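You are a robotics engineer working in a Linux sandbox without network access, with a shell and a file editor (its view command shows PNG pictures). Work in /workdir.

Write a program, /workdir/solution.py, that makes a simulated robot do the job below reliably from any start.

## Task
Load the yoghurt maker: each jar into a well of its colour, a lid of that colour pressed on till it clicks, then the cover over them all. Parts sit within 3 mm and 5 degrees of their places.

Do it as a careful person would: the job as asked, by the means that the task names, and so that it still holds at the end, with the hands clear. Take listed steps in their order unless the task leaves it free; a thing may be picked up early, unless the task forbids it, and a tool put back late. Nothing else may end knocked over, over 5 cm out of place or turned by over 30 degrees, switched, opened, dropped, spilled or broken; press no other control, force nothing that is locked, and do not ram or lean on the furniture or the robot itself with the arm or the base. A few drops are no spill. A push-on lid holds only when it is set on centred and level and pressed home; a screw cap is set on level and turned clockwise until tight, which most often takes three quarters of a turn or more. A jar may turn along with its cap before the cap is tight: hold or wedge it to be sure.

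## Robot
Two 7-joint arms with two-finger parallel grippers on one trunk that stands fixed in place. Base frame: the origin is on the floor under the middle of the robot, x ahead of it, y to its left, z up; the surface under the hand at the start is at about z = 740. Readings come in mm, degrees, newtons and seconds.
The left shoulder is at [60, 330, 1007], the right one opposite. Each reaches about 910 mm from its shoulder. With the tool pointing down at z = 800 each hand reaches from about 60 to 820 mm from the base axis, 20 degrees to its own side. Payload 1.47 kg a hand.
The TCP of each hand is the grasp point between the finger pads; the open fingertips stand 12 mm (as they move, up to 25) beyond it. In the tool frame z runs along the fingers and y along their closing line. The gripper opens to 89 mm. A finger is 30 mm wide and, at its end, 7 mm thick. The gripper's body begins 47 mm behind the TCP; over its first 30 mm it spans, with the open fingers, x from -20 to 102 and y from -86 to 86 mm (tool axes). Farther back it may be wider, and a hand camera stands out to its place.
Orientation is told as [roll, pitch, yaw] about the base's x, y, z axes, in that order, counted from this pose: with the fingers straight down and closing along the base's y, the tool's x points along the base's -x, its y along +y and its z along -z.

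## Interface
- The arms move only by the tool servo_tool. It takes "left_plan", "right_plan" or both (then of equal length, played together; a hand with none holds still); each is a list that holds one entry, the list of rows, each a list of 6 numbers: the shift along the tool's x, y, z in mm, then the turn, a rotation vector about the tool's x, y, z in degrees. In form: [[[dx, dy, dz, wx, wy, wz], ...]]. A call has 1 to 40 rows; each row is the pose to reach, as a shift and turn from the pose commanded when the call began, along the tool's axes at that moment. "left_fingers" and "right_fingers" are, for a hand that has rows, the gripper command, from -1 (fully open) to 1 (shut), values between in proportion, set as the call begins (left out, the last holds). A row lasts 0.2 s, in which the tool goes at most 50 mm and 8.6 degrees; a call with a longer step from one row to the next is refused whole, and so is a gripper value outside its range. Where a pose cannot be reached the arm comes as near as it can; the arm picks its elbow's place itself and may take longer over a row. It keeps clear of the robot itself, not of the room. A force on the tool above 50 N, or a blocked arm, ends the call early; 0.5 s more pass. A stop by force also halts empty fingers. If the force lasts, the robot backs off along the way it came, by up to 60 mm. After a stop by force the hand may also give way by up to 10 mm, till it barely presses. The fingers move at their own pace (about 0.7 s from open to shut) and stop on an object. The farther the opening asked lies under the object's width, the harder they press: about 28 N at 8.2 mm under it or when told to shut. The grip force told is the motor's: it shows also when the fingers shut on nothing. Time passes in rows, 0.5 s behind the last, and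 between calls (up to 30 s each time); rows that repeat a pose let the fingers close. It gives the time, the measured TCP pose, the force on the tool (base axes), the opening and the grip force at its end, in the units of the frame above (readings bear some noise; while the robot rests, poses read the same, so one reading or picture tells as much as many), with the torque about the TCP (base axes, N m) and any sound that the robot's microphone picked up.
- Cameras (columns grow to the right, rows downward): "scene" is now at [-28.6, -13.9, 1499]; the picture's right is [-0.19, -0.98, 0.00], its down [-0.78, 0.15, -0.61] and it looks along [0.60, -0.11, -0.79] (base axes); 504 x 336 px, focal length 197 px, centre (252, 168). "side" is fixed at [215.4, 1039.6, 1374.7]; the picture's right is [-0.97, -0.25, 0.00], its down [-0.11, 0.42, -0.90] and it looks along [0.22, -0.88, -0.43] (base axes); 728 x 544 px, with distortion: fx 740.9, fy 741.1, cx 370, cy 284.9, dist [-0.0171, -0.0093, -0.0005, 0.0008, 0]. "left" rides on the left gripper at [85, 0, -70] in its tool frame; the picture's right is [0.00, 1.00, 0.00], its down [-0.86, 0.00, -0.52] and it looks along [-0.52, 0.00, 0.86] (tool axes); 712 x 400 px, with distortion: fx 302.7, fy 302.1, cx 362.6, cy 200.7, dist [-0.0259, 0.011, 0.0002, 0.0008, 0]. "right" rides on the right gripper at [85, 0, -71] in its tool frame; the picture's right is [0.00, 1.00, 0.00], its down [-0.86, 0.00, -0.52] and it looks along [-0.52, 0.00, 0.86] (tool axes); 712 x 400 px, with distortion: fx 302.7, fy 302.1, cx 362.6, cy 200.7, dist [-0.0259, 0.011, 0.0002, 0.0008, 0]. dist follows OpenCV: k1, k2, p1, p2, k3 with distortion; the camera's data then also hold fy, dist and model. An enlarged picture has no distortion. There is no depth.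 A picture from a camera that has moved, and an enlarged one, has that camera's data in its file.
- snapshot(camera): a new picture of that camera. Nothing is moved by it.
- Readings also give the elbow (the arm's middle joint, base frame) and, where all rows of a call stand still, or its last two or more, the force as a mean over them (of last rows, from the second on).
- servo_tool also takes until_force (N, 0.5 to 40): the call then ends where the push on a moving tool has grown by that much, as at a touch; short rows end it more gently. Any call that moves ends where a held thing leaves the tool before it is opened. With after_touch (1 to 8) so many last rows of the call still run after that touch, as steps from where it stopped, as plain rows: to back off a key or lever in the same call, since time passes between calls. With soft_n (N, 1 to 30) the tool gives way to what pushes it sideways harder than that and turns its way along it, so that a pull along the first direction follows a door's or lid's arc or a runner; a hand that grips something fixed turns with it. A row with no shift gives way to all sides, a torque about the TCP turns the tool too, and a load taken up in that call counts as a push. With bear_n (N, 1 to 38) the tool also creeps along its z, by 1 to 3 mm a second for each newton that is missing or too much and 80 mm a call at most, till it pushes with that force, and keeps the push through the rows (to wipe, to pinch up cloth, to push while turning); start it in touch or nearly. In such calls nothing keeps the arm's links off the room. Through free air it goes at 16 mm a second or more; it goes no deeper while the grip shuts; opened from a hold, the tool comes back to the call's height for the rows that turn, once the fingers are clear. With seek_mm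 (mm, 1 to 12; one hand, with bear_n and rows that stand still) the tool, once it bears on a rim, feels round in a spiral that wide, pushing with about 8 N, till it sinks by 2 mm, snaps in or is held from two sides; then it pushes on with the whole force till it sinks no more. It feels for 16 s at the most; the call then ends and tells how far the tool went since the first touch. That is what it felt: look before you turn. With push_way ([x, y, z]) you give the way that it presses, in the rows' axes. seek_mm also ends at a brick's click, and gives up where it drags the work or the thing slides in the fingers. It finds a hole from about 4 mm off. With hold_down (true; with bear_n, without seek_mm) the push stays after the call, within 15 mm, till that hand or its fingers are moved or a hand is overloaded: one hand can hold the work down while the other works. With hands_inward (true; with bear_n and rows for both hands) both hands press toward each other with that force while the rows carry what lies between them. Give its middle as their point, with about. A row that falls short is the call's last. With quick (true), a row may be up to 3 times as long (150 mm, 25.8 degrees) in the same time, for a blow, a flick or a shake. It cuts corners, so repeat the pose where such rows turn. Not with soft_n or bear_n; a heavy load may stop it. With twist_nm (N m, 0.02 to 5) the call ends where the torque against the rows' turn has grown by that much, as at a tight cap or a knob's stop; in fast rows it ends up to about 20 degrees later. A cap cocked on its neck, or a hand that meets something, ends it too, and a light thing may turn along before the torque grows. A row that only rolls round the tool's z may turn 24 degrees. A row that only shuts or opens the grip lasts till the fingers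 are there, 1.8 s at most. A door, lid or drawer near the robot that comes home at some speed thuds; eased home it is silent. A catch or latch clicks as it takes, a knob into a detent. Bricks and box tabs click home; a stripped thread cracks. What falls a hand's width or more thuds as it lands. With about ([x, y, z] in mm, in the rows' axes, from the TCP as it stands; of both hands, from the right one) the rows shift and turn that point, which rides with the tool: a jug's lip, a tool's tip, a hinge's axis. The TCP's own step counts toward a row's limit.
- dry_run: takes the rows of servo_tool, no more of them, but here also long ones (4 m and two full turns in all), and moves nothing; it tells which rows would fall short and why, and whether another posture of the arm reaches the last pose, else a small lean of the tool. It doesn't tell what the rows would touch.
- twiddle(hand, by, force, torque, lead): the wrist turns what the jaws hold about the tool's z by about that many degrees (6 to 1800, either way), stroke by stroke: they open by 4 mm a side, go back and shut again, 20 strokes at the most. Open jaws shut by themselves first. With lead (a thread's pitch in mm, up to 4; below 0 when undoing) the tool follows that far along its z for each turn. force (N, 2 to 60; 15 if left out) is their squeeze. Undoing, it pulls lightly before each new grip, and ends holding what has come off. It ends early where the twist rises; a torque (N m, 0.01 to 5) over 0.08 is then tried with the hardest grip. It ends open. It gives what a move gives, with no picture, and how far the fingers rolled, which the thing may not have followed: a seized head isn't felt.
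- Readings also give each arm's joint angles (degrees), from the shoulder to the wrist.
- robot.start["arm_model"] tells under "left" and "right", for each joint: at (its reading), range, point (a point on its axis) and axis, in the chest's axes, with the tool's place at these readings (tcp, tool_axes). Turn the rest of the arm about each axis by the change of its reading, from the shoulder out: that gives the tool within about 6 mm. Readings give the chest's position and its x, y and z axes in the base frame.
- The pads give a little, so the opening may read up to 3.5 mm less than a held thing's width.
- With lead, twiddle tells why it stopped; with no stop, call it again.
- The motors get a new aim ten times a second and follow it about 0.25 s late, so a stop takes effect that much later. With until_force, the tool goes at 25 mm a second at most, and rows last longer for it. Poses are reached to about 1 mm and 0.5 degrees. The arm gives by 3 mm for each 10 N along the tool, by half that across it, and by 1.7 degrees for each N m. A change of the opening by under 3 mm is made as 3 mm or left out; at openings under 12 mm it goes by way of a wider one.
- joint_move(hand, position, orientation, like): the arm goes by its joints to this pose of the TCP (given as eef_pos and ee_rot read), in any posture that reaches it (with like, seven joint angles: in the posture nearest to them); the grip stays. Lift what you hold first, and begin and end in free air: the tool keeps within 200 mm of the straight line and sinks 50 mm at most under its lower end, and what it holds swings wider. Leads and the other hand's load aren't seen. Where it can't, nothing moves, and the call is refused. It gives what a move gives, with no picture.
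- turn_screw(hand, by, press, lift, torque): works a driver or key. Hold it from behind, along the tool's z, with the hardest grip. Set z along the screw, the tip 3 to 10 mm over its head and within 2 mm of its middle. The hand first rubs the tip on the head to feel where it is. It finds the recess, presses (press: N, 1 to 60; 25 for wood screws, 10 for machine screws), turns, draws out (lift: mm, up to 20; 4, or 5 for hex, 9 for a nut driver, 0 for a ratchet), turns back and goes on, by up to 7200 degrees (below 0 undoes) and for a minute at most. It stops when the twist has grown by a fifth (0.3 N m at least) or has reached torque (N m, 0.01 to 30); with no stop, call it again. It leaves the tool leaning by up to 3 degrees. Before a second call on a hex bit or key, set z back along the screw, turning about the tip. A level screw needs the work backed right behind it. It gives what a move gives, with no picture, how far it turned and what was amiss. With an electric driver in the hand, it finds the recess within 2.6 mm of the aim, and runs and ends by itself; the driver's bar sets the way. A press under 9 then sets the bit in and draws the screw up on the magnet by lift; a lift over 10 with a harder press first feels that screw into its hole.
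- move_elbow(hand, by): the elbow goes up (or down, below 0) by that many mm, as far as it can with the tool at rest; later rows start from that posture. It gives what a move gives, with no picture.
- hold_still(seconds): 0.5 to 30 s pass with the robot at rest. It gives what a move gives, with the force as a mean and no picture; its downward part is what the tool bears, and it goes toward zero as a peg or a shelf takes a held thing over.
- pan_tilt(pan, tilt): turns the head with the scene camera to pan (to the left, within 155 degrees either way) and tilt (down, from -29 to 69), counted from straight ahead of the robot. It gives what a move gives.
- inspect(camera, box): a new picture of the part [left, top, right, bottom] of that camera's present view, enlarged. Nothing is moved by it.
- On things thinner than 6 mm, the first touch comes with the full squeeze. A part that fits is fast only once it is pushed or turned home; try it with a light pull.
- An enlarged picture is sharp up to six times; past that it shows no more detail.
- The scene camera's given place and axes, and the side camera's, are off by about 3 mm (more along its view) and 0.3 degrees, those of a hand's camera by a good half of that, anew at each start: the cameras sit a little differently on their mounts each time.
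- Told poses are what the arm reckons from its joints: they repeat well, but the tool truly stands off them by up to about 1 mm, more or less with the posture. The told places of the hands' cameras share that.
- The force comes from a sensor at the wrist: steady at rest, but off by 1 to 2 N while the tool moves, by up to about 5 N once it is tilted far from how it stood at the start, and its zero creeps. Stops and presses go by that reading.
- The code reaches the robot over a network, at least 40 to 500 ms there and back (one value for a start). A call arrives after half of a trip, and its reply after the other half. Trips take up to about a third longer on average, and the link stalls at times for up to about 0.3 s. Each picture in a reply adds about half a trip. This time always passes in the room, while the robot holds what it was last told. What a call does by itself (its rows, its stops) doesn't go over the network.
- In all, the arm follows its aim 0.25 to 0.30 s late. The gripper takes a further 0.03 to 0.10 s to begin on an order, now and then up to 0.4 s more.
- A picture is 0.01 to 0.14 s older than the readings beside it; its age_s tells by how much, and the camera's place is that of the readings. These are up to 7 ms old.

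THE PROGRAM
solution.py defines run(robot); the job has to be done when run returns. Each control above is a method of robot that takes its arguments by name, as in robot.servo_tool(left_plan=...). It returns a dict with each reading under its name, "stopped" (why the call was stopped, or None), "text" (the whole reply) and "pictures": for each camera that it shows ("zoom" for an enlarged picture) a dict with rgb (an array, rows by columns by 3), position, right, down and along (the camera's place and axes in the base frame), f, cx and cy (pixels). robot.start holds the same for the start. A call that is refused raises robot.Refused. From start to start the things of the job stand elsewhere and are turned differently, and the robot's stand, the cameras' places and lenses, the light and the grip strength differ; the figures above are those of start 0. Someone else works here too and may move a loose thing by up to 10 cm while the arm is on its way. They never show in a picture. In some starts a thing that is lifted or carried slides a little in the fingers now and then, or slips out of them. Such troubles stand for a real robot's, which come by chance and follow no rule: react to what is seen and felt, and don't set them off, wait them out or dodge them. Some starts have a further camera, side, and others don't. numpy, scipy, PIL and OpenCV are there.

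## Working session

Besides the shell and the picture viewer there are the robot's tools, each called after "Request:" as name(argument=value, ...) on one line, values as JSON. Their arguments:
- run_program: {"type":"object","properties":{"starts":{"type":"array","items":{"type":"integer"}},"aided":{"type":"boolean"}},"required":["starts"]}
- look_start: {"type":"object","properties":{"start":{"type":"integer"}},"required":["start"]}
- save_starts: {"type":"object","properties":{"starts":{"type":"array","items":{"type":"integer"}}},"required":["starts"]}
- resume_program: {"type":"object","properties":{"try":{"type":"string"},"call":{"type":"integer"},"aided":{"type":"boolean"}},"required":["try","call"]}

Start 0 reads:
time_s: 0.0
left_eef_pos: [435.8, 156.4, 1058.7]
left_ee_rot: [0.1, 0.0, 0.0]
left_force: [0.0, 0.0, 0.0]
left_moment: [0.0, 0.0, 0.0]
left_opening: 88.8
left_grip_force: 0.0
left_joint angles: [40.1, -13.1, -13.6, 115.2, -3.2, 77.6, -152.4]
left_elbow: [55.0, 349.9, 1304.0]
right_eef_pos: [363.8, -145.6, 1088.4]
right_ee_rot: [0.0, 0.0, 0.0]
right_force: [0.0, 0.0, 0.0]
right_moment: [0.0, 0.0, 0.0]
right_opening: 88.8
right_grip_force: 0.1
right_joint angles: [58.9, -25.9, -21.3, 119.9, -9.1, 84.5, -139.5]
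right_elbow: [32.9, -412.1, 1291.9]
chest position: [-0.0, -0.0, 1007.0]
chest axes: [[1.0, 0.0, 0.0], [0.0, 1.0, 0.0], [0.0, 0.0, 1.0]]
head pan, tilt: [-10.8, 52.4]
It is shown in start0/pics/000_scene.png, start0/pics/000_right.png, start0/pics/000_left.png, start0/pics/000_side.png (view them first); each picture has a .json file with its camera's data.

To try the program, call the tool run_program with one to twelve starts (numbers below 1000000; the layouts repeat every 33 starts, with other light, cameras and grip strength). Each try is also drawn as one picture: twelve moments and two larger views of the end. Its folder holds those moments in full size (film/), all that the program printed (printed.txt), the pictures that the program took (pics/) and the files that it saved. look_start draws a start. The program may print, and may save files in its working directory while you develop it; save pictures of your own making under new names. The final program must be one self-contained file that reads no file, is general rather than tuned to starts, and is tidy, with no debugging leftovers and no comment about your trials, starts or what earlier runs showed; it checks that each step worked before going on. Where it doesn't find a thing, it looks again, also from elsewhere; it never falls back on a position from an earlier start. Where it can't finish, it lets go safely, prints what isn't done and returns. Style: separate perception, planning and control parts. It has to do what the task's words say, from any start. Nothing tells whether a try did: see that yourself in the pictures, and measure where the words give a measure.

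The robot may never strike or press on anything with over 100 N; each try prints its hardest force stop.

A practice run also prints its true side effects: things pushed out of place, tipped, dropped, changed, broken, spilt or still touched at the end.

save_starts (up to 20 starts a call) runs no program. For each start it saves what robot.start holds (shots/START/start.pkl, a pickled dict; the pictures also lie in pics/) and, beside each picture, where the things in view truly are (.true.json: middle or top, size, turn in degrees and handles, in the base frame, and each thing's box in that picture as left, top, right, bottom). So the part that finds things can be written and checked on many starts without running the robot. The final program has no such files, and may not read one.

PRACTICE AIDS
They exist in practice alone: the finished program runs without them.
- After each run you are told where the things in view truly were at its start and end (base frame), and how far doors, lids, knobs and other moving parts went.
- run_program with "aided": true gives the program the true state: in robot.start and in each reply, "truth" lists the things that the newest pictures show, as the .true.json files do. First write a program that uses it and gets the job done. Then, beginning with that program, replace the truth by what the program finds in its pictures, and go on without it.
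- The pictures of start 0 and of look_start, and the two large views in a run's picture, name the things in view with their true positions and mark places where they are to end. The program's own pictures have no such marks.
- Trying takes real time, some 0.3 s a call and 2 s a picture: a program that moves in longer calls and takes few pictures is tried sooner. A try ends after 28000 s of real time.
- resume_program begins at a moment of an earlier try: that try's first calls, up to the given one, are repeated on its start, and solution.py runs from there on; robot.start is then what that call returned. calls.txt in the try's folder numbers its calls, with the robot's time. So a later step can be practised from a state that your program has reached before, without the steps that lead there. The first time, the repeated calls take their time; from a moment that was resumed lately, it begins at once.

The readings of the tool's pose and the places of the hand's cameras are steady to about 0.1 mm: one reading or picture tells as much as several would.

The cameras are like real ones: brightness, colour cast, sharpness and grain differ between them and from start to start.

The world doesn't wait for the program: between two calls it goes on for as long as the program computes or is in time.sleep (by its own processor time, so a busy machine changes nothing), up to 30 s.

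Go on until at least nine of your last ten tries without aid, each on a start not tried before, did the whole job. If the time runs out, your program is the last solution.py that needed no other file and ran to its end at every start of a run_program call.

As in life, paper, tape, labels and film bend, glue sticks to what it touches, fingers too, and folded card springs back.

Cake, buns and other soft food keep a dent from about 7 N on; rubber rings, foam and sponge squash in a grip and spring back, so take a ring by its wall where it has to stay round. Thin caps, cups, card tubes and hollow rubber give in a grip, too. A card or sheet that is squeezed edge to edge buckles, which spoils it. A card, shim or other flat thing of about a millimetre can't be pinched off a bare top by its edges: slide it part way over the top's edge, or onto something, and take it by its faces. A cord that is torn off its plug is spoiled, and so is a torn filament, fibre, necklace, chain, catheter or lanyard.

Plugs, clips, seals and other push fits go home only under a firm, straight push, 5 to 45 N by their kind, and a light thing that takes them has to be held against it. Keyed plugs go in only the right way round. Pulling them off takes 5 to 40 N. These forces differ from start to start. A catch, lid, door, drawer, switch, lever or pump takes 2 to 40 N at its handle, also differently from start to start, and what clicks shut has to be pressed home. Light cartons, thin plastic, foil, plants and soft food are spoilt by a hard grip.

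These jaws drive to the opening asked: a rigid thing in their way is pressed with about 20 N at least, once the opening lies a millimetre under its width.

```bash
cd /workdir; ls -laR . | head -60; nproc; free -g; python3 -c "import sys, numpy, scipy, cv2, PIL; print(sys.version, numpy.__version__, scipy.__version__, cv2.__version__, PIL.__version__)"
```

```text
.:
total 16
drwxr-xr-x  4 agent agent 4096 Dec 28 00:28 .
drwxr-xr-x 22 root  root  4096 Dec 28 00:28 ..
drwxr-xr-x  2 agent agent 4096 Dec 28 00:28 pics
drwxr-xr-x  3 agent agent 4096 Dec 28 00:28 start0

./pics:
total 8
drwxr-xr-x 2 agent agent 4096 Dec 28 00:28 .
drwxr-xr-x 4 agent agent 4096 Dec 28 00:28 ..

./start0:
total 12
drwxr-xr-x 3 agent agent 4096 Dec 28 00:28 .
drwxr-xr-x 4 agent agent 4096 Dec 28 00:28 ..
drwxr-xr-x 2 agent agent 4096 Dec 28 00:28 pics

./start0/pics:
total 1720
drwxr-xr-x 2 agent agent   4096 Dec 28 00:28 .
drwxr-xr-x 3 agent agent   4096 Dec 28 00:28 ..
-rw-r--r-- 1 agent agent    269 Jan  1  1970 000_left.json
-rw-r--r-- 1 agent agent 408230 Jan  1  1970 000_left.png
-rw-r--r-- 1 agent agent    273 Jan  1  1970 000_right.json
-rw-r--r-- 1 agent agent 421292 Jan  1  1970 000_right.png
-rw-r--r-- 1 agent agent    196 Jan  1  1970 000_scene.json
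-rw-r--r-- 1 agent agent 306264 Jan  1  1970 000_scene.png
-rw-r--r-- 1 agent agent    278 Jan  1  1970 000_side.json
-rw-r--r-- 1 agent agent 597933 Jan  1  1970 000_side.png
2
               total        used        free      shared  buff/cache   available
Mem:               3           0           3           0           0           3
Swap:              0           0           0
3.13.15 (main, Aug  5 2026, 12:25:43) [GCC 15.3.0] 2.3.5 1.16.1 4.12.0 12.3.0
```

View /workdir/start0/pics/000_scene.png

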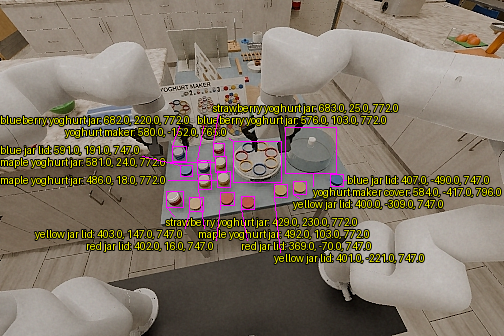

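View /workdir/start0/pics/000_right.png

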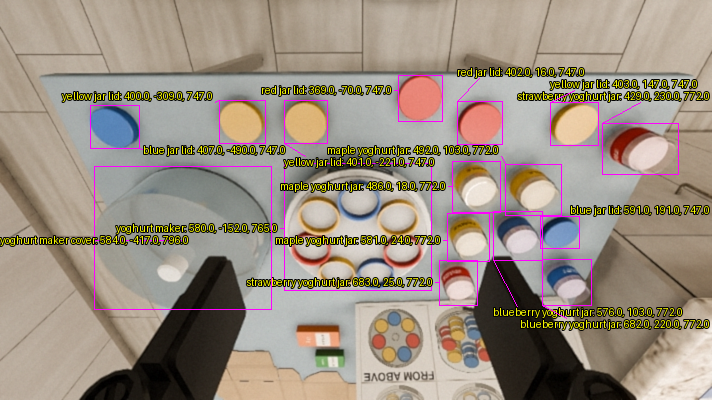

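View /workdir/start0/pics/000_left.png

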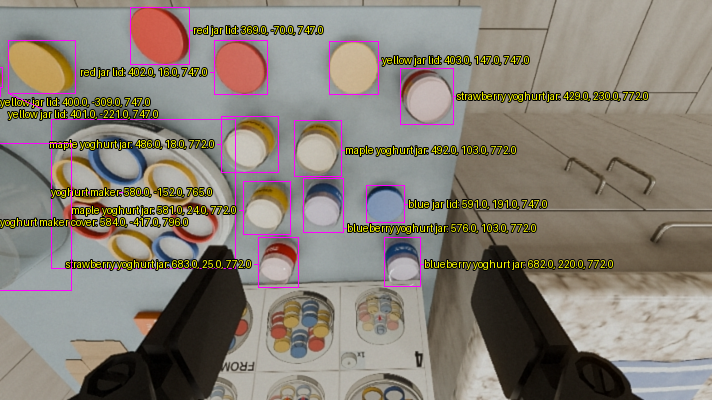

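View /workdir/start0/pics/000_side.png

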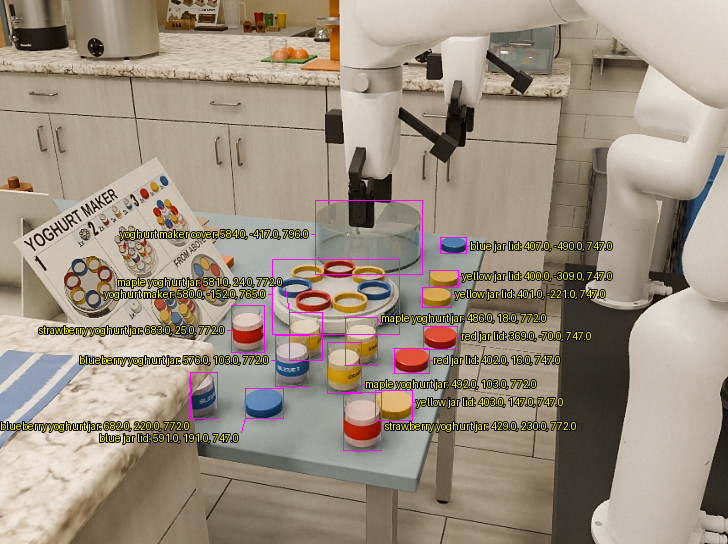

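Request:
save_starts(starts=[0,1,2,3,4,5,6,7,8,9,10,11,12,13,14,15,16,17,18,19])

```text
shots/0: start.pkl, pics/000_scene.true.json, pics/000_right.true.json, pics/000_left.true.json, pics/000_side.true.json
shots/1: start.pkl, pics/000_scene.true.json, pics/000_right.true.json, pics/000_left.true.json, pics/000_side.true.json
shots/2: start.pkl, pics/000_scene.true.json, pics/000_right.true.json, pics/000_left.true.json, pics/000_side.true.json
shots/3: start.pkl, pics/000_scene.true.json, pics/000_right.true.json, pics/000_left.true.json, pics/000_side.true.json
shots/4: start.pkl, pics/000_scene.true.json, pics/000_right.true.json, pics/000_left.true.json, pics/000_side.true.json
shots/5: start.pkl, pics/000_scene.true.json, pics/000_right.true.json, pics/000_left.true.json, pics/000_side.true.json
shots/6: start.pkl, pics/000_scene.true.json, pics/000_right.true.json, pics/000_left.true.json, pics/000_side.true.json
shots/7: start.pkl, pics/000_scene.true.json, pics/000_right.true.json, pics/000_left.true.json, pics/000_side.true.json
shots/8: start.pkl, pics/000_scene.true.json, pics/000_right.true.json, pics/000_left.true.json, pics/000_side.true.json
shots/9: start.pkl, pics/000_scene.true.json, pics/000_right.true.json, pics/000_left.true.json, pics/000_side.true.json
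shots/10: start.pkl, pics/000_scene.true.json, pics/000_right.true.json, pics/000_left.true.json, pics/000_side.true.json
shots/11: start.pkl, pics/000_scene.true.json, pics/000_right.true.json, pics/000_left.true.json, pics/000_side.true.json
shots/12: start.pkl, pics/000_scene.true.json, pics/000_right.true.json, pics/000_left.true.json, pics/000_side.true.json
shots/13: start.pkl, pics/000_scene.true.json, pics/000_right.true.json, pics/000_left.true.json, pics/000_side.true.json
shots/14: start.pkl, pics/000_scene.true.json, pics/000_right.true.json, pics/000_left.true.json, pics/000_side.true.json
shots/15: start.pkl, pics/000_scene.true.json, pics/000_right.true.json, pics/000_left.true.json, pics/000_side.true.json
shots/16: start.pkl, pics/000_scene.true.json, pics/000_right.true.json, pics/000_left.true.json, pics/000_side.true.json
shots/17: start.pkl, pics/000_scene.true.json, pics/000_right.true.json, pics/000_left.true.json, pics/000_side.true.json
shots/18: start.pkl, pics/000_scene.true.json, pics/000_right.true.json, pics/000_left.true.json, pics/000_side.true.json
shots/19: start.pkl, pics/000_scene.true.json, pics/000_right.true.json, pics/000_left.true.json, pics/000_side.true.json
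```

```bash
cd /workdir; cat start0/pics/*.json; ls shots shots/0 shots/0/pics
```

```text
{"position": [350.0, 155.8, 1128.5], "right": [-0.0005, 1.0, 0.0005], "down": [0.8555, 0.0002, 0.5179], "along": [0.518, 0.0008, -0.8555], "f": 302.7, "cx": 362.6, "cy": 200.7, "fy": 302.1, "dist": [-0.0259, 0.011, 0.0002, 0.0008, 0], "model": "radial", "age_s": 0.021}{"position": [279.4, -145.8, 1160.4], "right": [-0.0001, 1.0, -0.0004], "down": [0.8557, 0.0003, 0.5176], "along": [0.5176, -0.0002, -0.8557], "f": 302.7, "cx": 362.6, "cy": 200.7, "fy": 302.1, "dist": [-0.0259, 0.011, 0.0002, 0.0008, 0], "model": "radial", "age_s": 0.022}{"position": [-28.6, -13.9, 1499.0], "right": [-0.1868, -0.9824, 0.0], "down": [-0.7782, 0.1479, -0.6104], "along": [0.5996, -0.114, -0.7921], "f": 197.3, "cx": 252.0, "cy": 168.0, "age_s": 0.037}{"position": [215.4, 1039.6, 1374.7], "right": [-0.9693, -0.2458, 0.0], "down": [-0.1053, 0.4153, -0.9036], "along": [0.2221, -0.8758, -0.4284], "f": 740.9, "cx": 370.0, "cy": 284.9, "fy": 741.1, "dist": [-0.0171, -0.0093, -0.0005, 0.0008, 0], "model": "radial", "age_s": 0.113}shots:
0
1
10
11
12
13
14
15
16
17
18
19
2
3
4
5
6
7
8
9

shots/0:
pics
start.pkl

shots/0/pics:
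000_left.json
000_left.png
000_left.true.json
000_right.json
000_right.png
000_right.true.json
000_scene.json
000_scene.png
000_scene.true.json
000_side.json
000_side.png
000_side.true.json
```

Request:
save_starts(starts=[20,21,22,23,24,25,26,27,28,29,30,31,32])

```text
shots/20: start.pkl, pics/000_scene.true.json, pics/000_right.true.json, pics/000_left.true.json, pics/000_side.true.json
shots/21: start.pkl, pics/000_scene.true.json, pics/000_right.true.json, pics/000_left.true.json, pics/000_side.true.json
shots/22: start.pkl, pics/000_scene.true.json, pics/000_right.true.json, pics/000_left.true.json, pics/000_side.true.json
shots/23: start.pkl, pics/000_scene.true.json, pics/000_right.true.json, pics/000_left.true.json, pics/000_side.true.json
shots/24: start.pkl, pics/000_scene.true.json, pics/000_right.true.json, pics/000_left.true.json, pics/000_side.true.json
shots/25: start.pkl, pics/000_scene.true.json, pics/000_right.true.json, pics/000_left.true.json, pics/000_side.true.json
shots/26: start.pkl, pics/000_scene.true.json, pics/000_right.true.json, pics/000_left.true.json, pics/000_side.true.json
shots/27: start.pkl, pics/000_scene.true.json, pics/000_right.true.json, pics/000_left.true.json, pics/000_side.true.json
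shots/28: start.pkl, pics/000_scene.true.json, pics/000_right.true.json, pics/000_left.true.json, pics/000_side.true.json
shots/29: start.pkl, pics/000_scene.true.json, pics/000_right.true.json, pics/000_left.true.json, pics/000_side.true.json
shots/30: start.pkl, pics/000_scene.true.json, pics/000_right.true.json, pics/000_left.true.json, pics/000_side.true.json
shots/31: start.pkl, pics/000_scene.true.json, pics/000_right.true.json, pics/000_left.true.json, pics/000_side.true.json
shots/32: start.pkl, pics/000_scene.true.json, pics/000_right.true.json, pics/000_left.true.json, pics/000_side.true.json
```

```bash
cd /workdir; cat shots/0/pics/000_right.true.json; echo; python3 -c "
import pickle
s=pickle.load(open('shots/0/start.pkl','rb'))
for k,v in s.items():
    if k=='pictures':
        for c,p in v.items(): print(c,{a:(b if a!='rgb' else b.shape) for a,b in p.items()})
    else: print(k, repr(v))
"
```

```text
{"time_s": 0.0, "things": [{"name": "yoghurt maker", "centre": [580.0, -152.0, 765.0], "size": [236.0, 236.0, 50.0], "yaw": -92.0, "tilt": 0, "foot_top_z": [740.0, 790.0], "box": [284, 163, 431, 290]}, {"name": "blueberry yoghurt jar", "centre": [576.0, 103.0, 772.0], "size": [52.0, 52.0, 64.0], "yaw": -176.0, "tilt": 0, "foot_top_z": [740.0, 804.0], "box": [493, 211, 542, 260]}, {"name": "maple yoghurt jar", "centre": [581.0, 24.0, 772.0], "size": [52.0, 52.0, 64.0], "yaw": -68.0, "tilt": 0, "foot_top_z": [740.0, 804.0], "box": [447, 213, 489, 261]}, {"name": "strawberry yoghurt jar", "centre": [429.0, 230.0, 772.0], "size": [52.0, 52.0, 64.0], "yaw": 46.0, "tilt": 0, "foot_top_z": [740.0, 804.0], "box": [602, 123, 678, 174]}, {"name": "maple yoghurt jar", "centre": [486.0, 18.0, 772.0], "size": [52.0, 52.0, 64.0], "yaw": -95.0, "tilt": 0, "foot_top_z": [740.0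, 804.0], "box": [452, 161, 500, 212]}, {"name": "blueberry yoghurt jar", "centre": [682.0, 220.0, 772.0], "size": [52.0, 52.0, 64.0], "yaw": -104.0, "tilt": 0, "foot_top_z": [740.0, 804.0], "box": [542, 259, 591, 305]}, {"name": "strawberry yoghurt jar", "centre": [683.0, 25.0, 772.0], "size": [52.0, 52.0, 64.0], "yaw": -53.0, "tilt": 0, "foot_top_z": [740.0, 804.0], "box": [439, 260, 477, 305]}, {"name": "maple yoghurt jar", "centre": [492.0, 103.0, 772.0], "size": [52.0, 52.0, 64.0], "yaw": -107.0, "tilt": 0, "foot_top_z": [740.0, 804.0], "box": [505, 164, 561, 215]}, {"name": "yoghurt maker cover", "centre": [584.0, -417.0, 796.0], "size": [230.0, 230.0, 112.0], "yaw": -85.0, "tilt": 0, "foot_top_z": [740.0, 852.0], "box": [94, 166, 271, 309]}, {"name": "blue jar lid", "centre": [591.0, 191.0, 747.0], "size": [56.0, 56.0, 15.0], "yaw": -133.0, "tilt": 0, "foot_top_z": [740.0, 755.0], "box": [540, 216, 579, 248]}, {"name": "yellow jar lid", "centre": [400.0, -309.0, 747.0], "size": [56.0, 56.0, 15.0], "yaw": 141.0, "tilt": 0, "foot_top_z": [740.0, 755.0], "box": [219, 100, 265, 143]}, {"name": "red jar lid", "centre": [369.0, -70.0, 747.0], "size": [56.0, 56.0, 15.0], "yaw": -16.0, "tilt": 0, "foot_top_z": [740.0, 755.0], "box": [398, 75, 442, 121]}, {"name": "yellow jar lid", "centre": [403.0, 147.0, 747.0], "size": [56.0, 56.0, 15.0], "yaw": -177.0, "tilt": 0, "foot_top_z": [740.0, 755.0], "box": [550, 102, 598, 145]}, {"name": "blue jar lid", "centre": [407.0, -490.0, 747.0], "size": [56.0, 56.0, 15.0], "yaw": 114.0, "tilt": 0, "foot_top_z": [740.0, 755.0], "box": [90, 105, 139, 148]}, {"name": "red jar lid", "centre": [402.0, 16.0, 747.0], "size": [56.0, 56.0, 15.0], "yaw": 5.0, "tilt": 0, "foot_top_z": [740.0, 755.0], "box": [457, 101, 502, 144]}, {"name": "yellow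 jar lid", "centre": [401.0, -221.0, 747.0], "size": [56.0, 56.0, 15.0], "yaw": 171.0, "tilt": 0, "foot_top_z": [740.0, 755.0], "box": [284, 100, 327, 143]}]}
stopped None
text 'time_s: 0.0\nleft_eef_pos: [435.8, 156.4, 1058.7]\nleft_ee_rot: [0.1, 0.0, 0.0]\nleft_force: [0.0, 0.0, 0.0]\nleft_moment: [0.0, 0.0, 0.0]\nleft_opening: 88.8\nleft_grip_force: 0.0\nleft_joint angles: [40.1, -13.1, -13.6, 115.2, -3.2, 77.6, -152.4]\nleft_elbow: [55.0, 349.9, 1304.0]\nright_eef_pos: [363.8, -145.6, 1088.4]\nright_ee_rot: [0.0, 0.0, 0.0]\nright_force: [0.0, 0.0, 0.0]\nright_moment: [0.0, 0.0, 0.0]\nright_opening: 88.8\nright_grip_force: 0.1\nright_joint angles: [58.9, -25.9, -21.3, 119.9, -9.1, 84.5, -139.5]\nright_elbow: [32.9, -412.1, 1291.9]\nchest position: [-0.0, -0.0, 1007.0]\nchest axes: [[1.0, 0.0, 0.0], [0.0, 1.0, 0.0], [0.0, 0.0, 1.0]]\nhead pan, tilt: [-10.8, 52.4]'
time_s 0.0
left_eef_pos [435.8, 156.4, 1058.7]
left_ee_rot [0.1, 0.0, 0.0]
left_force [0.0, 0.0, 0.0]
left_moment [0.0, 0.0, 0.0]
left_opening 88.8
left_grip_force 0.0
left_joint angles [40.1, -13.1, -13.6, 115.2, -3.2, 77.6, -152.4]
left_elbow [55.0, 349.9, 1304.0]
right_eef_pos [363.8, -145.6, 1088.4]
right_ee_rot [0.0, 0.0, 0.0]
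right_force [0.0, 0.0, 0.0]
right_moment [0.0, 0.0, 0.0]
right_opening 88.8
right_grip_force 0.1
right_joint angles [58.9, -25.9, -21.3, 119.9, -9.1, 84.5, -139.5]
right_elbow [32.9, -412.1, 1291.9]
chest position [-0.0, -0.0, 1007.0]
chest axes [[1.0, 0.0, 0.0], [0.0, 1.0, 0.0], [0.0, 0.0, 1.0]]
head pan, tilt [-10.8, 52.4]
scene {'position': array([ -28.6,  -13.9, 1499. ]), 'right': array([-0.1868, -0.9824,  0.    ]), 'down': array([-0.7782,  0.1479, -0.6104]), 'along': array([ 0.5996, -0.114 , -0.7921]), 'f': 197.3, 'cx': 252.0, 'cy': 168.0, 'age_s': 0.037, 'rgb': (336, 504, 3)}
right {'position': array([ 279.4, -145.8, 1160.4]), 'right': array([-1.e-04,  1.e+00, -4.e-04]), 'down': array([8.557e-01, 3.000e-04, 5.176e-01]), 'along': array([ 5.176e-01, -2.000e-04, -8.557e-01]), 'f': 302.7, 'cx': 362.6, 'cy': 200.7, 'fy': 302.1, 'dist': array([-0.0259,  0.011 ,  0.0002,  0.0008,  0.    ]), 'model': 'radial', 'age_s': 0.022, 'rgb': (400, 712, 3)}
left {'position': array([ 350. ,  155.8, 1128.5]), 'right': array([-5.e-04,  1.e+00,  5.e-04]), 'down': array([8.555e-01, 2.000e-04, 5.179e-01]), 'along': array([ 5.180e-01,  8.000e-04, -8.555e-01]), 'f': 302.7, 'cx': 362.6, 'cy': 200.7, 'fy': 302.1, 'dist': array([-0.0259,  0.011 ,  0.0002,  0.0008,  0.    ]), 'model': 'radial', 'age_s': 0.021, 'rgb': (400, 712, 3)}
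side {'position': array([ 215.4, 1039.6, 1374.7]), 'right': array([-0.9693, -0.2458,  0.    ]), 'down': array([-0.1053,  0.4153, -0.9036]), 'along': array([ 0.2221, -0.8758, -0.4284]), 'f': 740.9, 'cx': 370.0, 'cy': 284.9, 'fy': 741.1, 'dist': array([-0.0171, -0.0093, -0.0005,  0.0008,  0.    ]), 'model': 'radial', 'age_s': 0.113, 'rgb': (544, 728, 3)}
arm_model {'left': {'at': [40.13, -13.09, -13.56, 115.23, -3.2, 77.55, -152.39], 'range': [[-175.0, 175.0], [-116.0, 118.0], [-175.0, 175.0], [-3.0, 181.0], [-175.0, 175.0], [-95.0, 178.0], [-175.0, 175.0]], 'point': [[60.0, 330.0, 0.0], [60.0, 330.0, 0.0], [9.3, 372.8, 285.4], [55.2, 350.1, 296.9], [368.4, 191.3, 298.5], [368.4, 191.3, 298.5], [435.7, 156.2, 201.5]], 'axis': [[0.0, 0.0, -1.0], [0.6445, 0.7646, 0.0], [0.1732, -0.146, -0.974], [0.452, 0.8904, -0.0531], [-0.8654, 0.4522, 0.216], [0.4634, 0.8862, 0.0015], [-0.0003, -0.0015, 1.0]], 'slides': [False, False, False, False, False, False, False], 'tcp': [435.8, 156.4, 51.7], 'tool_axes': [[-1.0, -0.0001, -0.0003], [-0.0001, 1.0, 0.0015], [0.0003, 0.0015, -1.0]]}, 'right': {'at': [58.87, -25.91, -21.27, 119.94, -9.13, 84.46, -139.51], 'range': [[-175.0, 175.0], [-116.0, 118.0], [-175.0, 175.0], [-3.0, 181.0], [-175.0, 175.0], [-95.0, 178.0], [-175.0, 175.0]], 'point': [[60.0, -330.0, 0.0], [60.0, -330.0, 0.0], [-6.2, -439.6, 263.6], [32.9, -411.8, 284.9], [305.9, -195.1, 328.1], [305.9, -195.1, 328.1], [363.7, -145.8, 231.2]], 'axis': [[0.0, 0.0, 1.0], [-0.856, 0.517, 0.0], [-0.2259, -0.374, 0.8995], [-0.629, 0.7611, 0.1585], [0.7573, 0.6459, -0.0962], [-0.6489, 0.7609, 0.0006], [-0.0001, 0.0006, -1.0]], 'slides': [False, False, False, False, False, False, False], 'tcp': [363.7, -145.7, 81.4], 'tool_axes': [[-1.0, 0.0005, 0.0001], [0.0005, 1.0, 0.0006], [-0.0001, 0.0006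, -1.0]]}}
```

```bash
cd /workdir; mkdir -p dev; cat > dev/survey.py <<'E'
import pickle, json, numpy as np
for n in range(33):
    s=pickle.load(open(f'shots/{n}/start.pkl','rb'))
    th={}
    for c in s['pictures']:
        for t in json.load(open(f'shots/{n}/pics/000_{c}.true.json'))['things']:
            th[(t['name'],tuple(t['centre']))]=t
    print('---',n,list(s['pictures']),{c:(p['rgb'].shape[:2],p['f']) for c,p in s['pictures'].items()}, s['left_eef_pos'],s['left_ee_rot'],s['right_eef_pos'],s['right_ee_rot'],s['chest position'])
    from collections import defaultdict
    d=defaultdict(list)
    for k,t in sorted(th.items()):
        d[(t['name'],tuple(t['size']),tuple(t['foot_top_z']))].append((int(t['centre'][0]),int(t['centre'][1])))
    for k,v in d.items(): print('   ',k,v)
E
python3 dev/survey.py > dev/survey.txt; head -150 dev/survey.txt
```

```text
--- 0 ['scene', 'right', 'left', 'side'] {'scene': ((336, 504), 197.3), 'right': ((400, 712), 302.7), 'left': ((400, 712), 302.7), 'side': ((544, 728), 740.9)} [435.8, 156.4, 1058.7] [0.1, 0.0, 0.0] [363.8, -145.6, 1088.4] [0.0, 0.0, 0.0] [-0.0, -0.0, 1007.0]
    ('blue jar lid', (56.0, 56.0, 15.0), (740.0, 755.0)) [(407, -490), (591, 191)]
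    ('blueberry yoghurt jar', (52.0, 52.0, 64.0), (740.0, 804.0)) [(576, 103), (682, 220)]
    ('maple yoghurt jar', (52.0, 52.0, 64.0), (740.0, 804.0)) [(486, 18), (492, 103), (581, 24)]
    ('red jar lid', (56.0, 56.0, 15.0), (740.0, 755.0)) [(369, -70), (402, 16)]
    ('strawberry yoghurt jar', (52.0, 52.0, 64.0), (740.0, 804.0)) [(429, 230), (683, 25)]
    ('yellow jar lid', (56.0, 56.0, 15.0), (740.0, 755.0)) [(400, -309), (401, -221), (403, 147)]
    ('yoghurt maker', (236.0, 236.0, 50.0), (740.0, 790.0)) [(580, -152)]
    ('yoghurt maker cover', (230.0, 230.0, 112.0), (740.0, 852.0)) [(584, -417)]
--- 1 ['scene', 'right', 'left', 'side'] {'scene': ((336, 504), 221.2), 'right': ((400, 712), 302.7), 'left': ((400, 712), 302.7), 'side': ((544, 728), 740.9)} [417.7, 199.0, 1028.5] [0.1, 0.1, 0.0] [373.8, -117.2, 1079.3] [0.0, 0.0, 0.0] [0.1, 0.1, 1006.9]
    ('blue jar lid', (56.0, 56.0, 15.0), (740.0, 755.0)) [(443, -11), (463, -442)]
    ('blueberry yoghurt jar', (52.0, 52.0, 64.0), (740.0, 804.0)) [(461, 277), (645, 272)]
    ('maple yoghurt jar', (52.0, 52.0, 64.0), (740.0, 804.0)) [(531, 162), (559, 73), (714, 90)]
    ('red jar lid', (56.0, 56.0, 15.0), (740.0, 755.0)) [(446, -90), (464, 74)]
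    ('strawberry yoghurt jar', (52.0, 52.0, 64.0), (740.0, 804.0)) [(550, 244), (627, 160)]
    ('yellow jar lid', (56.0, 56.0, 15.0), (740.0, 755.0)) [(414, 185), (463, -196), (470, -279)]
    ('yoghurt maker', (236.0, 236.0, 50.0), (740.0, 790.0)) [(630, -90)]
    ('yoghurt maker cover', (230.0, 230.0, 112.0), (740.0, 852.0)) [(695, -384)]
--- 2 ['scene', 'right', 'left', 'side'] {'scene': ((336, 504), 198.9), 'right': ((400, 712), 302.7), 'left': ((400, 712), 302.7), 'side': ((544, 728), 648.6)} [363.0, 145.6, 1082.5] [0.1, 0.0, -0.1] [460.9, -284.3, 1027.5] [0.0, -0.1, 0.0] [-0.0, 0.1, 1006.9]
    ('blue jar lid', (56.0, 56.0, 15.0), (740.0, 755.0)) [(440, -51), (474, -516)]
    ('blueberry yoghurt jar', (52.0, 52.0, 64.0), (740.0, 804.0)) [(449, 146), (717, 181)]
    ('maple yoghurt jar', (52.0, 52.0, 64.0), (740.0, 804.0)) [(631, -28), (639, 165), (731, -11)]
    ('red jar lid', (56.0, 56.0, 15.0), (740.0, 755.0)) [(449, -177), (524, -16)]
    ('strawberry yoghurt jar', (52.0, 52.0, 64.0), (740.0, 804.0)) [(522, 176), (641, 79)]
    ('yellow jar lid', (56.0, 56.0, 15.0), (740.0, 755.0)) [(442, -288), (456, -404), (536, 82)]
    ('yoghurt maker', (236.0, 236.0, 50.0), (740.0, 790.0)) [(639, -189)]
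    ('yoghurt maker cover', (230.0, 230.0, 112.0), (740.0, 852.0)) [(690, -459)]
--- 3 ['scene', 'right', 'left', 'side'] {'scene': ((336, 504), 254.1), 'right': ((400, 712), 302.7), 'left': ((400, 712), 302.7), 'side': ((544, 728), 734.0)} [447.4, 115.9, 1057.0] [0.0, 0.0, 0.0] [473.2, -404.3, 1064.3] [-0.1, 0.0, 0.0] [0.1, 0.1, 1007.1]
    ('blue jar lid', (56.0, 56.0, 15.0), (740.0, 755.0)) [(402, -158), (418, -553)]
    ('blueberry yoghurt jar', (52.0, 52.0, 64.0), (740.0, 804.0)) [(647, -61), (656, 123)]
    ('maple yoghurt jar', (52.0, 52.0, 64.0), (740.0, 804.0)) [(382, 100), (517, 66), (561, -18)]
    ('red jar lid', (56.0, 56.0, 15.0), (740.0, 755.0)) [(381, -245), (452, -60)]
    ('strawberry yoghurt jar', (52.0, 52.0, 64.0), (740.0, 804.0)) [(469, 171), (654, 27)]
    ('yellow jar lid', (56.0, 56.0, 15.0), (740.0, 755.0)) [(392, -418), (410, 19), (412, -325)]
    ('yoghurt maker', (236.0, 236.0, 50.0), (740.0, 790.0)) [(573, -242)]
    ('yoghurt maker cover', (230.0, 230.0, 112.0), (740.0, 852.0)) [(643, -538)]
--- 4 ['scene', 'right', 'left', 'side'] {'scene': ((336, 504), 238.5), 'right': ((400, 712), 302.7), 'left': ((400, 712), 302.7), 'side': ((544, 728), 740.9)} [412.3, 211.3, 1059.0] [0.0, -0.1, 0.1] [442.5, -136.5, 1064.4] [0.0, 0.0, 0.0] [-0.0, -0.1, 1007.0]
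    ('blue jar lid', (56.0, 56.0, 15.0), (740.0, 755.0)) [(409, -13), (432, -394)]
    ('blueberry yoghurt jar', (52.0, 52.0, 64.0), (740.0, 804.0)) [(551, 269), (609, 83)]
    ('maple yoghurt jar', (52.0, 52.0, 64.0), (740.0, 804.0)) [(475, 205), (509, 94), (573, 189)]
    ('red jar lid', (56.0, 56.0, 15.0), (740.0, 755.0)) [(408, 79), (412, -90)]
    ('strawberry yoghurt jar', (52.0, 52.0, 64.0), (740.0, 804.0)) [(381, 170), (667, 186)]
    ('yellow jar lid', (56.0, 56.0, 15.0), (740.0, 755.0)) [(402, -186), (410, 296), (433, -275)]
    ('yoghurt maker', (236.0, 236.0, 50.0), (740.0, 790.0)) [(580, -90)]
    ('yoghurt maker cover', (230.0, 230.0, 112.0), (740.0, 852.0)) [(676, -407)]
--- 5 ['scene', 'right', 'left', 'side'] {'scene': ((336, 504), 220.5), 'right': ((400, 712), 302.7), 'left': ((400, 712), 302.7), 'side': ((544, 728), 721.9)} [434.3, 159.5, 1063.5] [0.0, 0.0, 0.0] [407.6, -220.2, 1030.2] [-0.1, -0.1, -0.1] [-0.2, -0.1, 1007.0]
    ('blue jar lid', (56.0, 56.0, 15.0), (740.0, 755.0)) [(549, -476), (549, -117)]
    ('blueberry yoghurt jar', (52.0, 52.0, 64.0), (740.0, 804.0)) [(636, -19), (789, 176)]
    ('maple yoghurt jar', (52.0, 52.0, 64.0), (740.0, 804.0)) [(652, 79), (684, 172), (742, -12)]
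    ('red jar lid', (56.0, 56.0, 15.0), (740.0, 755.0)) [(539, -197), (550, -5)]
    ('strawberry yoghurt jar', (52.0, 52.0, 64.0), (740.0, 804.0)) [(609, 212), (827, 16)]
    ('yellow jar lid', (56.0, 56.0, 15.0), (740.0, 755.0)) [(547, -375), (548, -276), (558, 109)]
    ('yoghurt maker', (236.0, 236.0, 50.0), (740.0, 790.0)) [(730, -190)]
    ('yoghurt maker cover', (230.0, 230.0, 112.0), (740.0, 852.0)) [(736, -489)]
--- 6 ['scene', 'right', 'left', 'side'] {'scene': ((336, 504), 240.0), 'right': ((400, 712), 302.7), 'left': ((400, 712), 302.7), 'side': ((544, 728), 705.4)} [429.9, 171.7, 1001.9] [0.0, 0.0, 0.0] [421.7, -191.2, 1071.7] [0.0, 0.0, -0.1] [0.1, -0.0, 1007.0]
    ('blue jar lid', (56.0, 56.0, 15.0), (740.0, 755.0)) [(480, -355), (503, 0)]
    ('blueberry yoghurt jar', (52.0, 52.0, 64.0), (740.0, 804.0)) [(667, 82), (779, 228)]
    ('maple yoghurt jar', (52.0, 52.0, 64.0), (740.0, 804.0)) [(502, 251), (597, 203), (796, 87)]
    ('red jar lid', (56.0, 56.0, 15.0), (740.0, 755.0)) [(496, -78), (513, 83)]
    ('strawberry yoghurt jar', (52.0, 52.0, 64.0), (740.0, 804.0)) [(684, 163), (692, 266)]
    ('yellow jar lid', (56.0, 56.0, 15.0), (740.0, 755.0)) [(501, -180), (517, 163), (534, -260)]
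    ('yoghurt maker', (236.0, 236.0, 50.0), (740.0, 790.0)) [(680, -90)]
    ('yoghurt maker cover', (230.0, 230.0, 112.0), (740.0, 852.0)) [(755, -383)]
--- 7 ['scene', 'right', 'left', 'side'] {'scene': ((336, 504), 219.2), 'right': ((400, 712), 302.7), 'left': ((400, 712), 302.7), 'side': ((544, 728), 691.3)} [373.1, 118.0, 1093.3] [0.0, 0.0, 0.0] [405.1, -223.2, 1073.0] [0.0, 0.0, 0.0] [0.1, 0.0, 1007.0]
    ('blue jar lid', (56.0, 56.0, 15.0), (740.0, 755.0)) [(507, -131), (516, -542)]
    ('blueberry yoghurt jar', (52.0, 52.0, 64.0), (740.0, 804.0)) [(682, 124), (769, 195)]
    ('maple yoghurt jar', (52.0, 52.0, 64.0), (740.0, 804.0)) [(543, 192), (614, -37), (770, -10)]
    ('red jar lid', (56.0, 56.0, 15.0), (740.0, 755.0)) [(498, -34), (692, -23)]
    ('strawberry yoghurt jar', (52.0, 52.0, 64.0), (740.0, 804.0)) [(500, 72), (758, 96)]
    ('yellow jar lid', (56.0, 56.0, 15.0), (740.0, 755.0)) [(515, -234), (523, -386), (591, 74)]
    ('yoghurt maker', (236.0, 236.0, 50.0), (740.0, 790.0)) [(685, -208)]
    ('yoghurt maker cover', (230.0, 230.0, 112.0), (740.0, 852.0)) [(690, -466)]
--- 8 ['scene', 'right', 'left', 'side'] {'scene': ((336, 504), 223.4), 'right': ((400, 712), 302.7), 'left': ((400, 712), 302.7), 'side': ((544, 728), 615.8)} [379.7, 95.4, 1099.7] [-0.1, 0.0, 0.2] [481.5, -323.7, 994.0] [0.0, 0.0, 0.0] [-0.0, 0.1, 1007.1]
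    ('blue jar lid', (56.0, 56.0, 15.0), (740.0, 755.0)) [(416, -109), (449, -508)]
    ('blueberry yoghurt jar', (52.0, 52.0, 64.0), (740.0, 804.0)) [(636, 92), (735, 161)]
    ('maple yoghurt jar', (52.0, 52.0, 64.0), (740.0, 804.0)) [(543, -4), (565, 195), (723, -22)]
    ('red jar lid', (56.0, 56.0, 15.0), (740.0, 755.0)) [(428, -5), (455, -193)]
    ('strawberry yoghurt jar', (52.0, 52.0, 64.0), (740.0, 804.0)) [(523, 114), (713, 74)]
    ('yellow jar lid', (56.0, 56.0, 15.0), (740.0, 755.0)) [(433, 107), (455, -334), (477, -415)]
    ('yoghurt maker', (236.0, 236.0, 50.0), (740.0, 790.0)) [(630, -190)]
    ('yoghurt maker cover', (230.0, 230.0, 112.0), (740.0, 852.0)) [(684, -468)]
--- 9 ['scene', 'right', 'left', 'side'] {'scene': ((336, 504), 190.5), 'right': ((400, 712), 302.7), 'left': ((400, 712), 302.7), 'side': ((544, 728), 740.9)} [427.3, 178.1, 1058.2] [-0.1, -0.1, 0.0] [406.8, -220.5, 1054.6] [0.0, 0.0, 0.0] [-0.1, 0.0, 1007.1]
    ('blue jar lid', (56.0, 56.0, 15.0), (740.0, 755.0)) [(497, -413), (509, -52)]
    ('blueberry yoghurt jar', (52.0, 52.0, 64.0), (740.0, 804.0)) [(683, 219), (796, 211)]
    ('maple yoghurt jar', (52.0, 52.0, 64.0), (740.0, 804.0)) [(589, 135), (663, 32), (780, 33)]
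    ('red jar lid', (56.0, 56.0, 15.0), (740.0, 755.0)) [(510, -137), (533, 26)]
    ('strawberry yoghurt jar', (52.0, 52.0, 64.0), (740.0, 804.0)) [(512, 208), (737, 127)]
    ('yellow jar lid', (56.0, 56.0, 15.0), (740.0, 755.0)) [(492, 117), (496, -305), (505, -226)]
    ('yoghurt maker', (236.0, 236.0, 50.0), (740.0, 790.0)) [(680, -140)]
    ('yoghurt maker cover', (230.0, 230.0, 112.0), (740.0, 852.0)) [(724, -432)]
--- 10 ['scene', 'right', 'left', 'side'] {'scene': ((336, 504), 250.0), 'right': ((400, 712), 302.7), 'left': ((400, 712), 302.7), 'side': ((544, 728), 628.2)} [433.6, 160.6, 1073.2] [0.0, 0.0, 0.0] [477.8, -334.9, 1042.1] [0.0, 0.0, 0.0] [-0.1, 0.1, 1006.9]
    ('blue jar lid', (56.0, 56.0, 15.0), (740.0, 755.0)) [(440, -118), (503, -534)]
    ('blueberry yoghurt jar', (52.0, 52.0, 64.0), (740.0, 804.0)) [(461, 193), (670, 164)]
    ('maple yoghurt jar', (52.0, 52.0, 64.0), (740.0, 804.0)) [(526, -16), (560, 77), (712, -4)]
    ('red jar lid', (56.0, 56.0, 15.0), (740.0, 755.0)) [(430, -27), (628, -21)]
    ('strawberry yoghurt jar', (52.0, 52.0, 64.0), (740.0, 804.0)) [(543, 168), (642, 85)]
    ('yellow jar lid', (56.0, 56.0, 15.0), (740.0, 755.0)) [(447, -262), (478, 68), (508, -427)]
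    ('yoghurt maker', (236.0, 236.0, 50.0), (740.0, 790.0)) [(620, -188)]
    ('yoghurt maker cover', (230.0, 230.0, 112.0), (740.0, 852.0)) [(708, -469)]
--- 11 ['scene', 'right', 'left', 'side'] {'scene': ((336, 504), 214.5), 'right': ((400, 712), 302.7), 'left': ((400, 712), 302.7), 'side': ((544, 728), 740.9)} [476.5, 125.1, 1047.8] [0.0, -0.1, 0.0] [431.6, -302.4, 1056.4] [0.0, 0.0, 0.0] [0.1, -0.0, 1006.8]
    ('blue jar lid', (56.0, 56.0, 15.0), (740.0, 755.0)) [(452, -549), (452, -161)]
    ('blueberry yoghurt jar', (52.0, 52.0, 64.0), (740.0, 804.0)) [(637, 34), (735, 94)]
    ('maple yoghurt jar', (52.0, 52.0, 64.0), (740.0, 804.0)) [(550, 25), (576, -56), (646, 139)]
    ('red jar lid', (56.0, 56.0, 15.0), (740.0, 755.0)) [(462, -240), (479, -77)]
    ('strawberry yoghurt jar', (52.0, 52.0, 64.0), (740.0, 804.0)) [(563, 118), (735, -42)]
    ('yellow jar lid', (56.0, 56.0, 15.0), (740.0, 755.0)) [(441, -373), (470, 84), (535, -532)]
    ('yoghurt maker', (236.0, 236.0, 50.0), (740.0, 790.0)) [(630, -240)]
    ('yoghurt maker cover', (230.0, 230.0, 112.0), (740.0, 852.0)) [(743, -512)]
--- 12 ['scene', 'right', 'left', 'side'] {'scene': ((336, 504), 223.8), 'right': ((400, 712), 302.7), 'left': ((400, 712), 302.7), 'side': ((544, 728), 740.9)} [488.5, 216.1, 997.4] [0.0, 0.1, 0.1] [585.8, -287.4, 1006.5] [0.0, 0.0, 0.0] [0.0, -0.1, 1007.0]
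    ('blue jar lid', (56.0, 56.0, 15.0), (740.0, 755.0)) [(499, -42), (508, -436)]
    ('blueberry yoghurt jar', (52.0, 52.0, 64.0), (740.0, 804.0)) [(696, 254), (773, 182)]
    ('maple yoghurt jar', (52.0, 52.0, 64.0), (740.0, 804.0)) [(601, 120), (614, 29), (687, 145)]
    ('red jar lid', (56.0, 56.0, 15.0), (740.0, 755.0)) [(504, 68), (513, -140)]
    ('strawberry yoghurt jar', (52.0, 52.0, 64.0), (740.0, 804.0)) [(616, 231), (806, 21)]
    ('yellow jar lid', (56.0, 56.0, 15.0), (740.0, 755.0)) [(495, -241), (504, 170), (505, -326)]
    ('yoghurt maker', (236.0, 236.0, 50.0), (740.0, 790.0)) [(680, -140)]
    ('yoghurt maker cover', (230.0, 230.0, 112.0), (740.0, 852.0)) [(736, -428)]
--- 13 ['scene', 'right', 'left', 'side'] {'scene': ((336, 504), 219.3), 'right': ((400, 712), 302.7), 'left': ((400, 712), 302.7), 'side': ((544, 728), 604.8)} [396.4, 238.7, 1088.8] [0.0, 0.0, 0.0] [369.4, -129.7, 1083.9] [0.0, 0.0, 0.0] [0.1, 0.0, 1006.9]
    ('blue jar lid', (56.0, 56.0, 15.0), (740.0, 755.0)) [(565, -13), (611, -266)]
    ('blueberry yoghurt jar', (52.0, 52.0, 64.0), (740.0, 804.0)) [(728, 89), (820, 260)]
    ('maple yoghurt jar', (52.0, 52.0, 64.0), (740.0, 804.0)) [(613, 84), (670, 172), (768, 178)]
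    ('red jar lid', (56.0, 56.0, 15.0), (740.0, 755.0)) [(506, 245), (565, -87)]
    ('strawberry yoghurt jar', (52.0, 52.0, 64.0), (740.0, 804.0)) [(661, 268), (742, 315)]
    ('yellow jar lid', (56.0, 56.0, 15.0), (740.0, 755.0)) [(549, -177), (562, 165), (631, -401)]
    ('yoghurt maker', (236.0, 236.0, 50.0), (740.0, 790.0)) [(730, -90)]
    ('yoghurt maker cover', (230.0, 230.0, 112.0), (740.0, 852.0)) [(817, -372)]
--- 14 ['scene', 'right', 'left', 'side'] {'scene': ((336, 504), 224.7), 'right': ((400, 712), 302.7), 'left': ((400, 712), 302.7), 'side': ((544, 728), 740.9)} [379.7, 264.2, 1070.5] [-0.2, 0.1, 0.2] [447.8, -116.9, 1030.1] [0.0, 0.0, 0.0] [0.0, -0.0, 1007.0]
    ('blue jar lid', (56.0, 56.0, 15.0), (740.0, 755.0)) [(415, -324), (447, 172)]
    ('blueberry yoghurt jar', (52.0, 52.0, 64.0), (740.0, 804.0)) [(621, 189), (742, 283)]
    ('maple yoghurt jar', (52.0, 52.0, 64.0), (740.0, 804.0)) [(536, 96), (633, 91), (719, 81)]
    ('red jar lid', (56.0, 56.0, 15.0), (740.0, 755.0)) [(436, 61), (447, -38)]
    ('strawberry yoghurt jar', (52.0, 52.0, 64.0), (740.0, 804.0)) [(474, 264), (702, 181)]
    ('yellow jar lid', (56.0, 56.0, 15.0), (740.0, 755.0)) [(448, -123), (454, -232), (630, 284)]
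    ('yoghurt maker', (236.0, 236.0, 50.0), (740.0, 790.0)) [(627, -102)]
    ('yoghurt maker cover', (230.0, 230.0, 112.0), (740.0, 852.0)) [(687, -397)]
--- 15 ['scene', 'right', 'left', 'side'] {'scene': ((336, 504), 245.6), 'right': ((400, 712), 302.7), 'left': ((400, 712), 302.7), 'side': ((544, 728), 740.9)} [490.0, 108.4, 1007.1] [0.0, 0.0, 0.0] [455.8, -300.1, 1007.0] [0.0, 0.0, 0.0] [-0.1, -0.1, 1007.0]
    ('blue jar lid', (56.0, 56.0, 15.0), (740.0, 755.0)) [(512, -557), (512, -105)]
    ('blueberry yoghurt jar', (52.0, 52.0, 64.0), (740.0, 804.0)) [(595, 1), (778, 127)]
    ('maple yoghurt jar', (52.0, 52.0, 64.0), (740.0, 804.0)) [(512, 60), (690, 4), (798, -15)]
    ('red jar lid', (56.0, 56.0, 15.0), (740.0, 755.0)) [(502, -189), (512, -20)]
    ('strawberry yoghurt jar', (52.0, 52.0, 64.0), (740.0, 804.0)) [(562, 175), (664, 122)]
    ('yellow jar lid', (56.0, 56.0, 15.0), (740.0, 755.0)) [(462, 168), (497, -297), (554, -390)]
    ('yoghurt maker', (236.0, 236.0, 50.0), (740.0, 790.0)) [(678, -202)]
    ('yoghurt maker cover', (230.0, 230.0, 112.0), (740.0, 852.0)) [(755, -477)]
--- 16 ['scene', 'right', 'left', 'side'] {'scene': ((336, 504), 218.4), 'right': ((400, 712), 302.7), 'left': ((400, 712), 302.7), 'side': ((544, 728), 597.3)} [449.8, 288.1, 997.7] [0.0, 0.0, 0.1] [441.3, -138.5, 1010.6] [-0.1, 0.0, 0.1] [0.1, 0.1, 1006.9]
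    ('blue jar lid', (56.0, 56.0, 15.0), (740.0, 755.0)) [(421, -344), (443, 33)]
    ('blueberry yoghurt jar', (52.0, 52.0, 64.0), (740.0, 804.0)) [(447, 218), (725, 267)]
    ('maple yoghurt jar', (52.0, 52.0, 64.0), (740.0, 804.0)) [(547, 124), (654, 98), (720, 179)]
    ('red jar lid', (56.0, 56.0, 15.0), (740.0, 755.0)) [(443, -45), (464, 108)]
    ('strawberry yoghurt jar', (52.0, 52.0, 64.0), (740.0, 804.0)) [(547, 227), (622, 316)]
```

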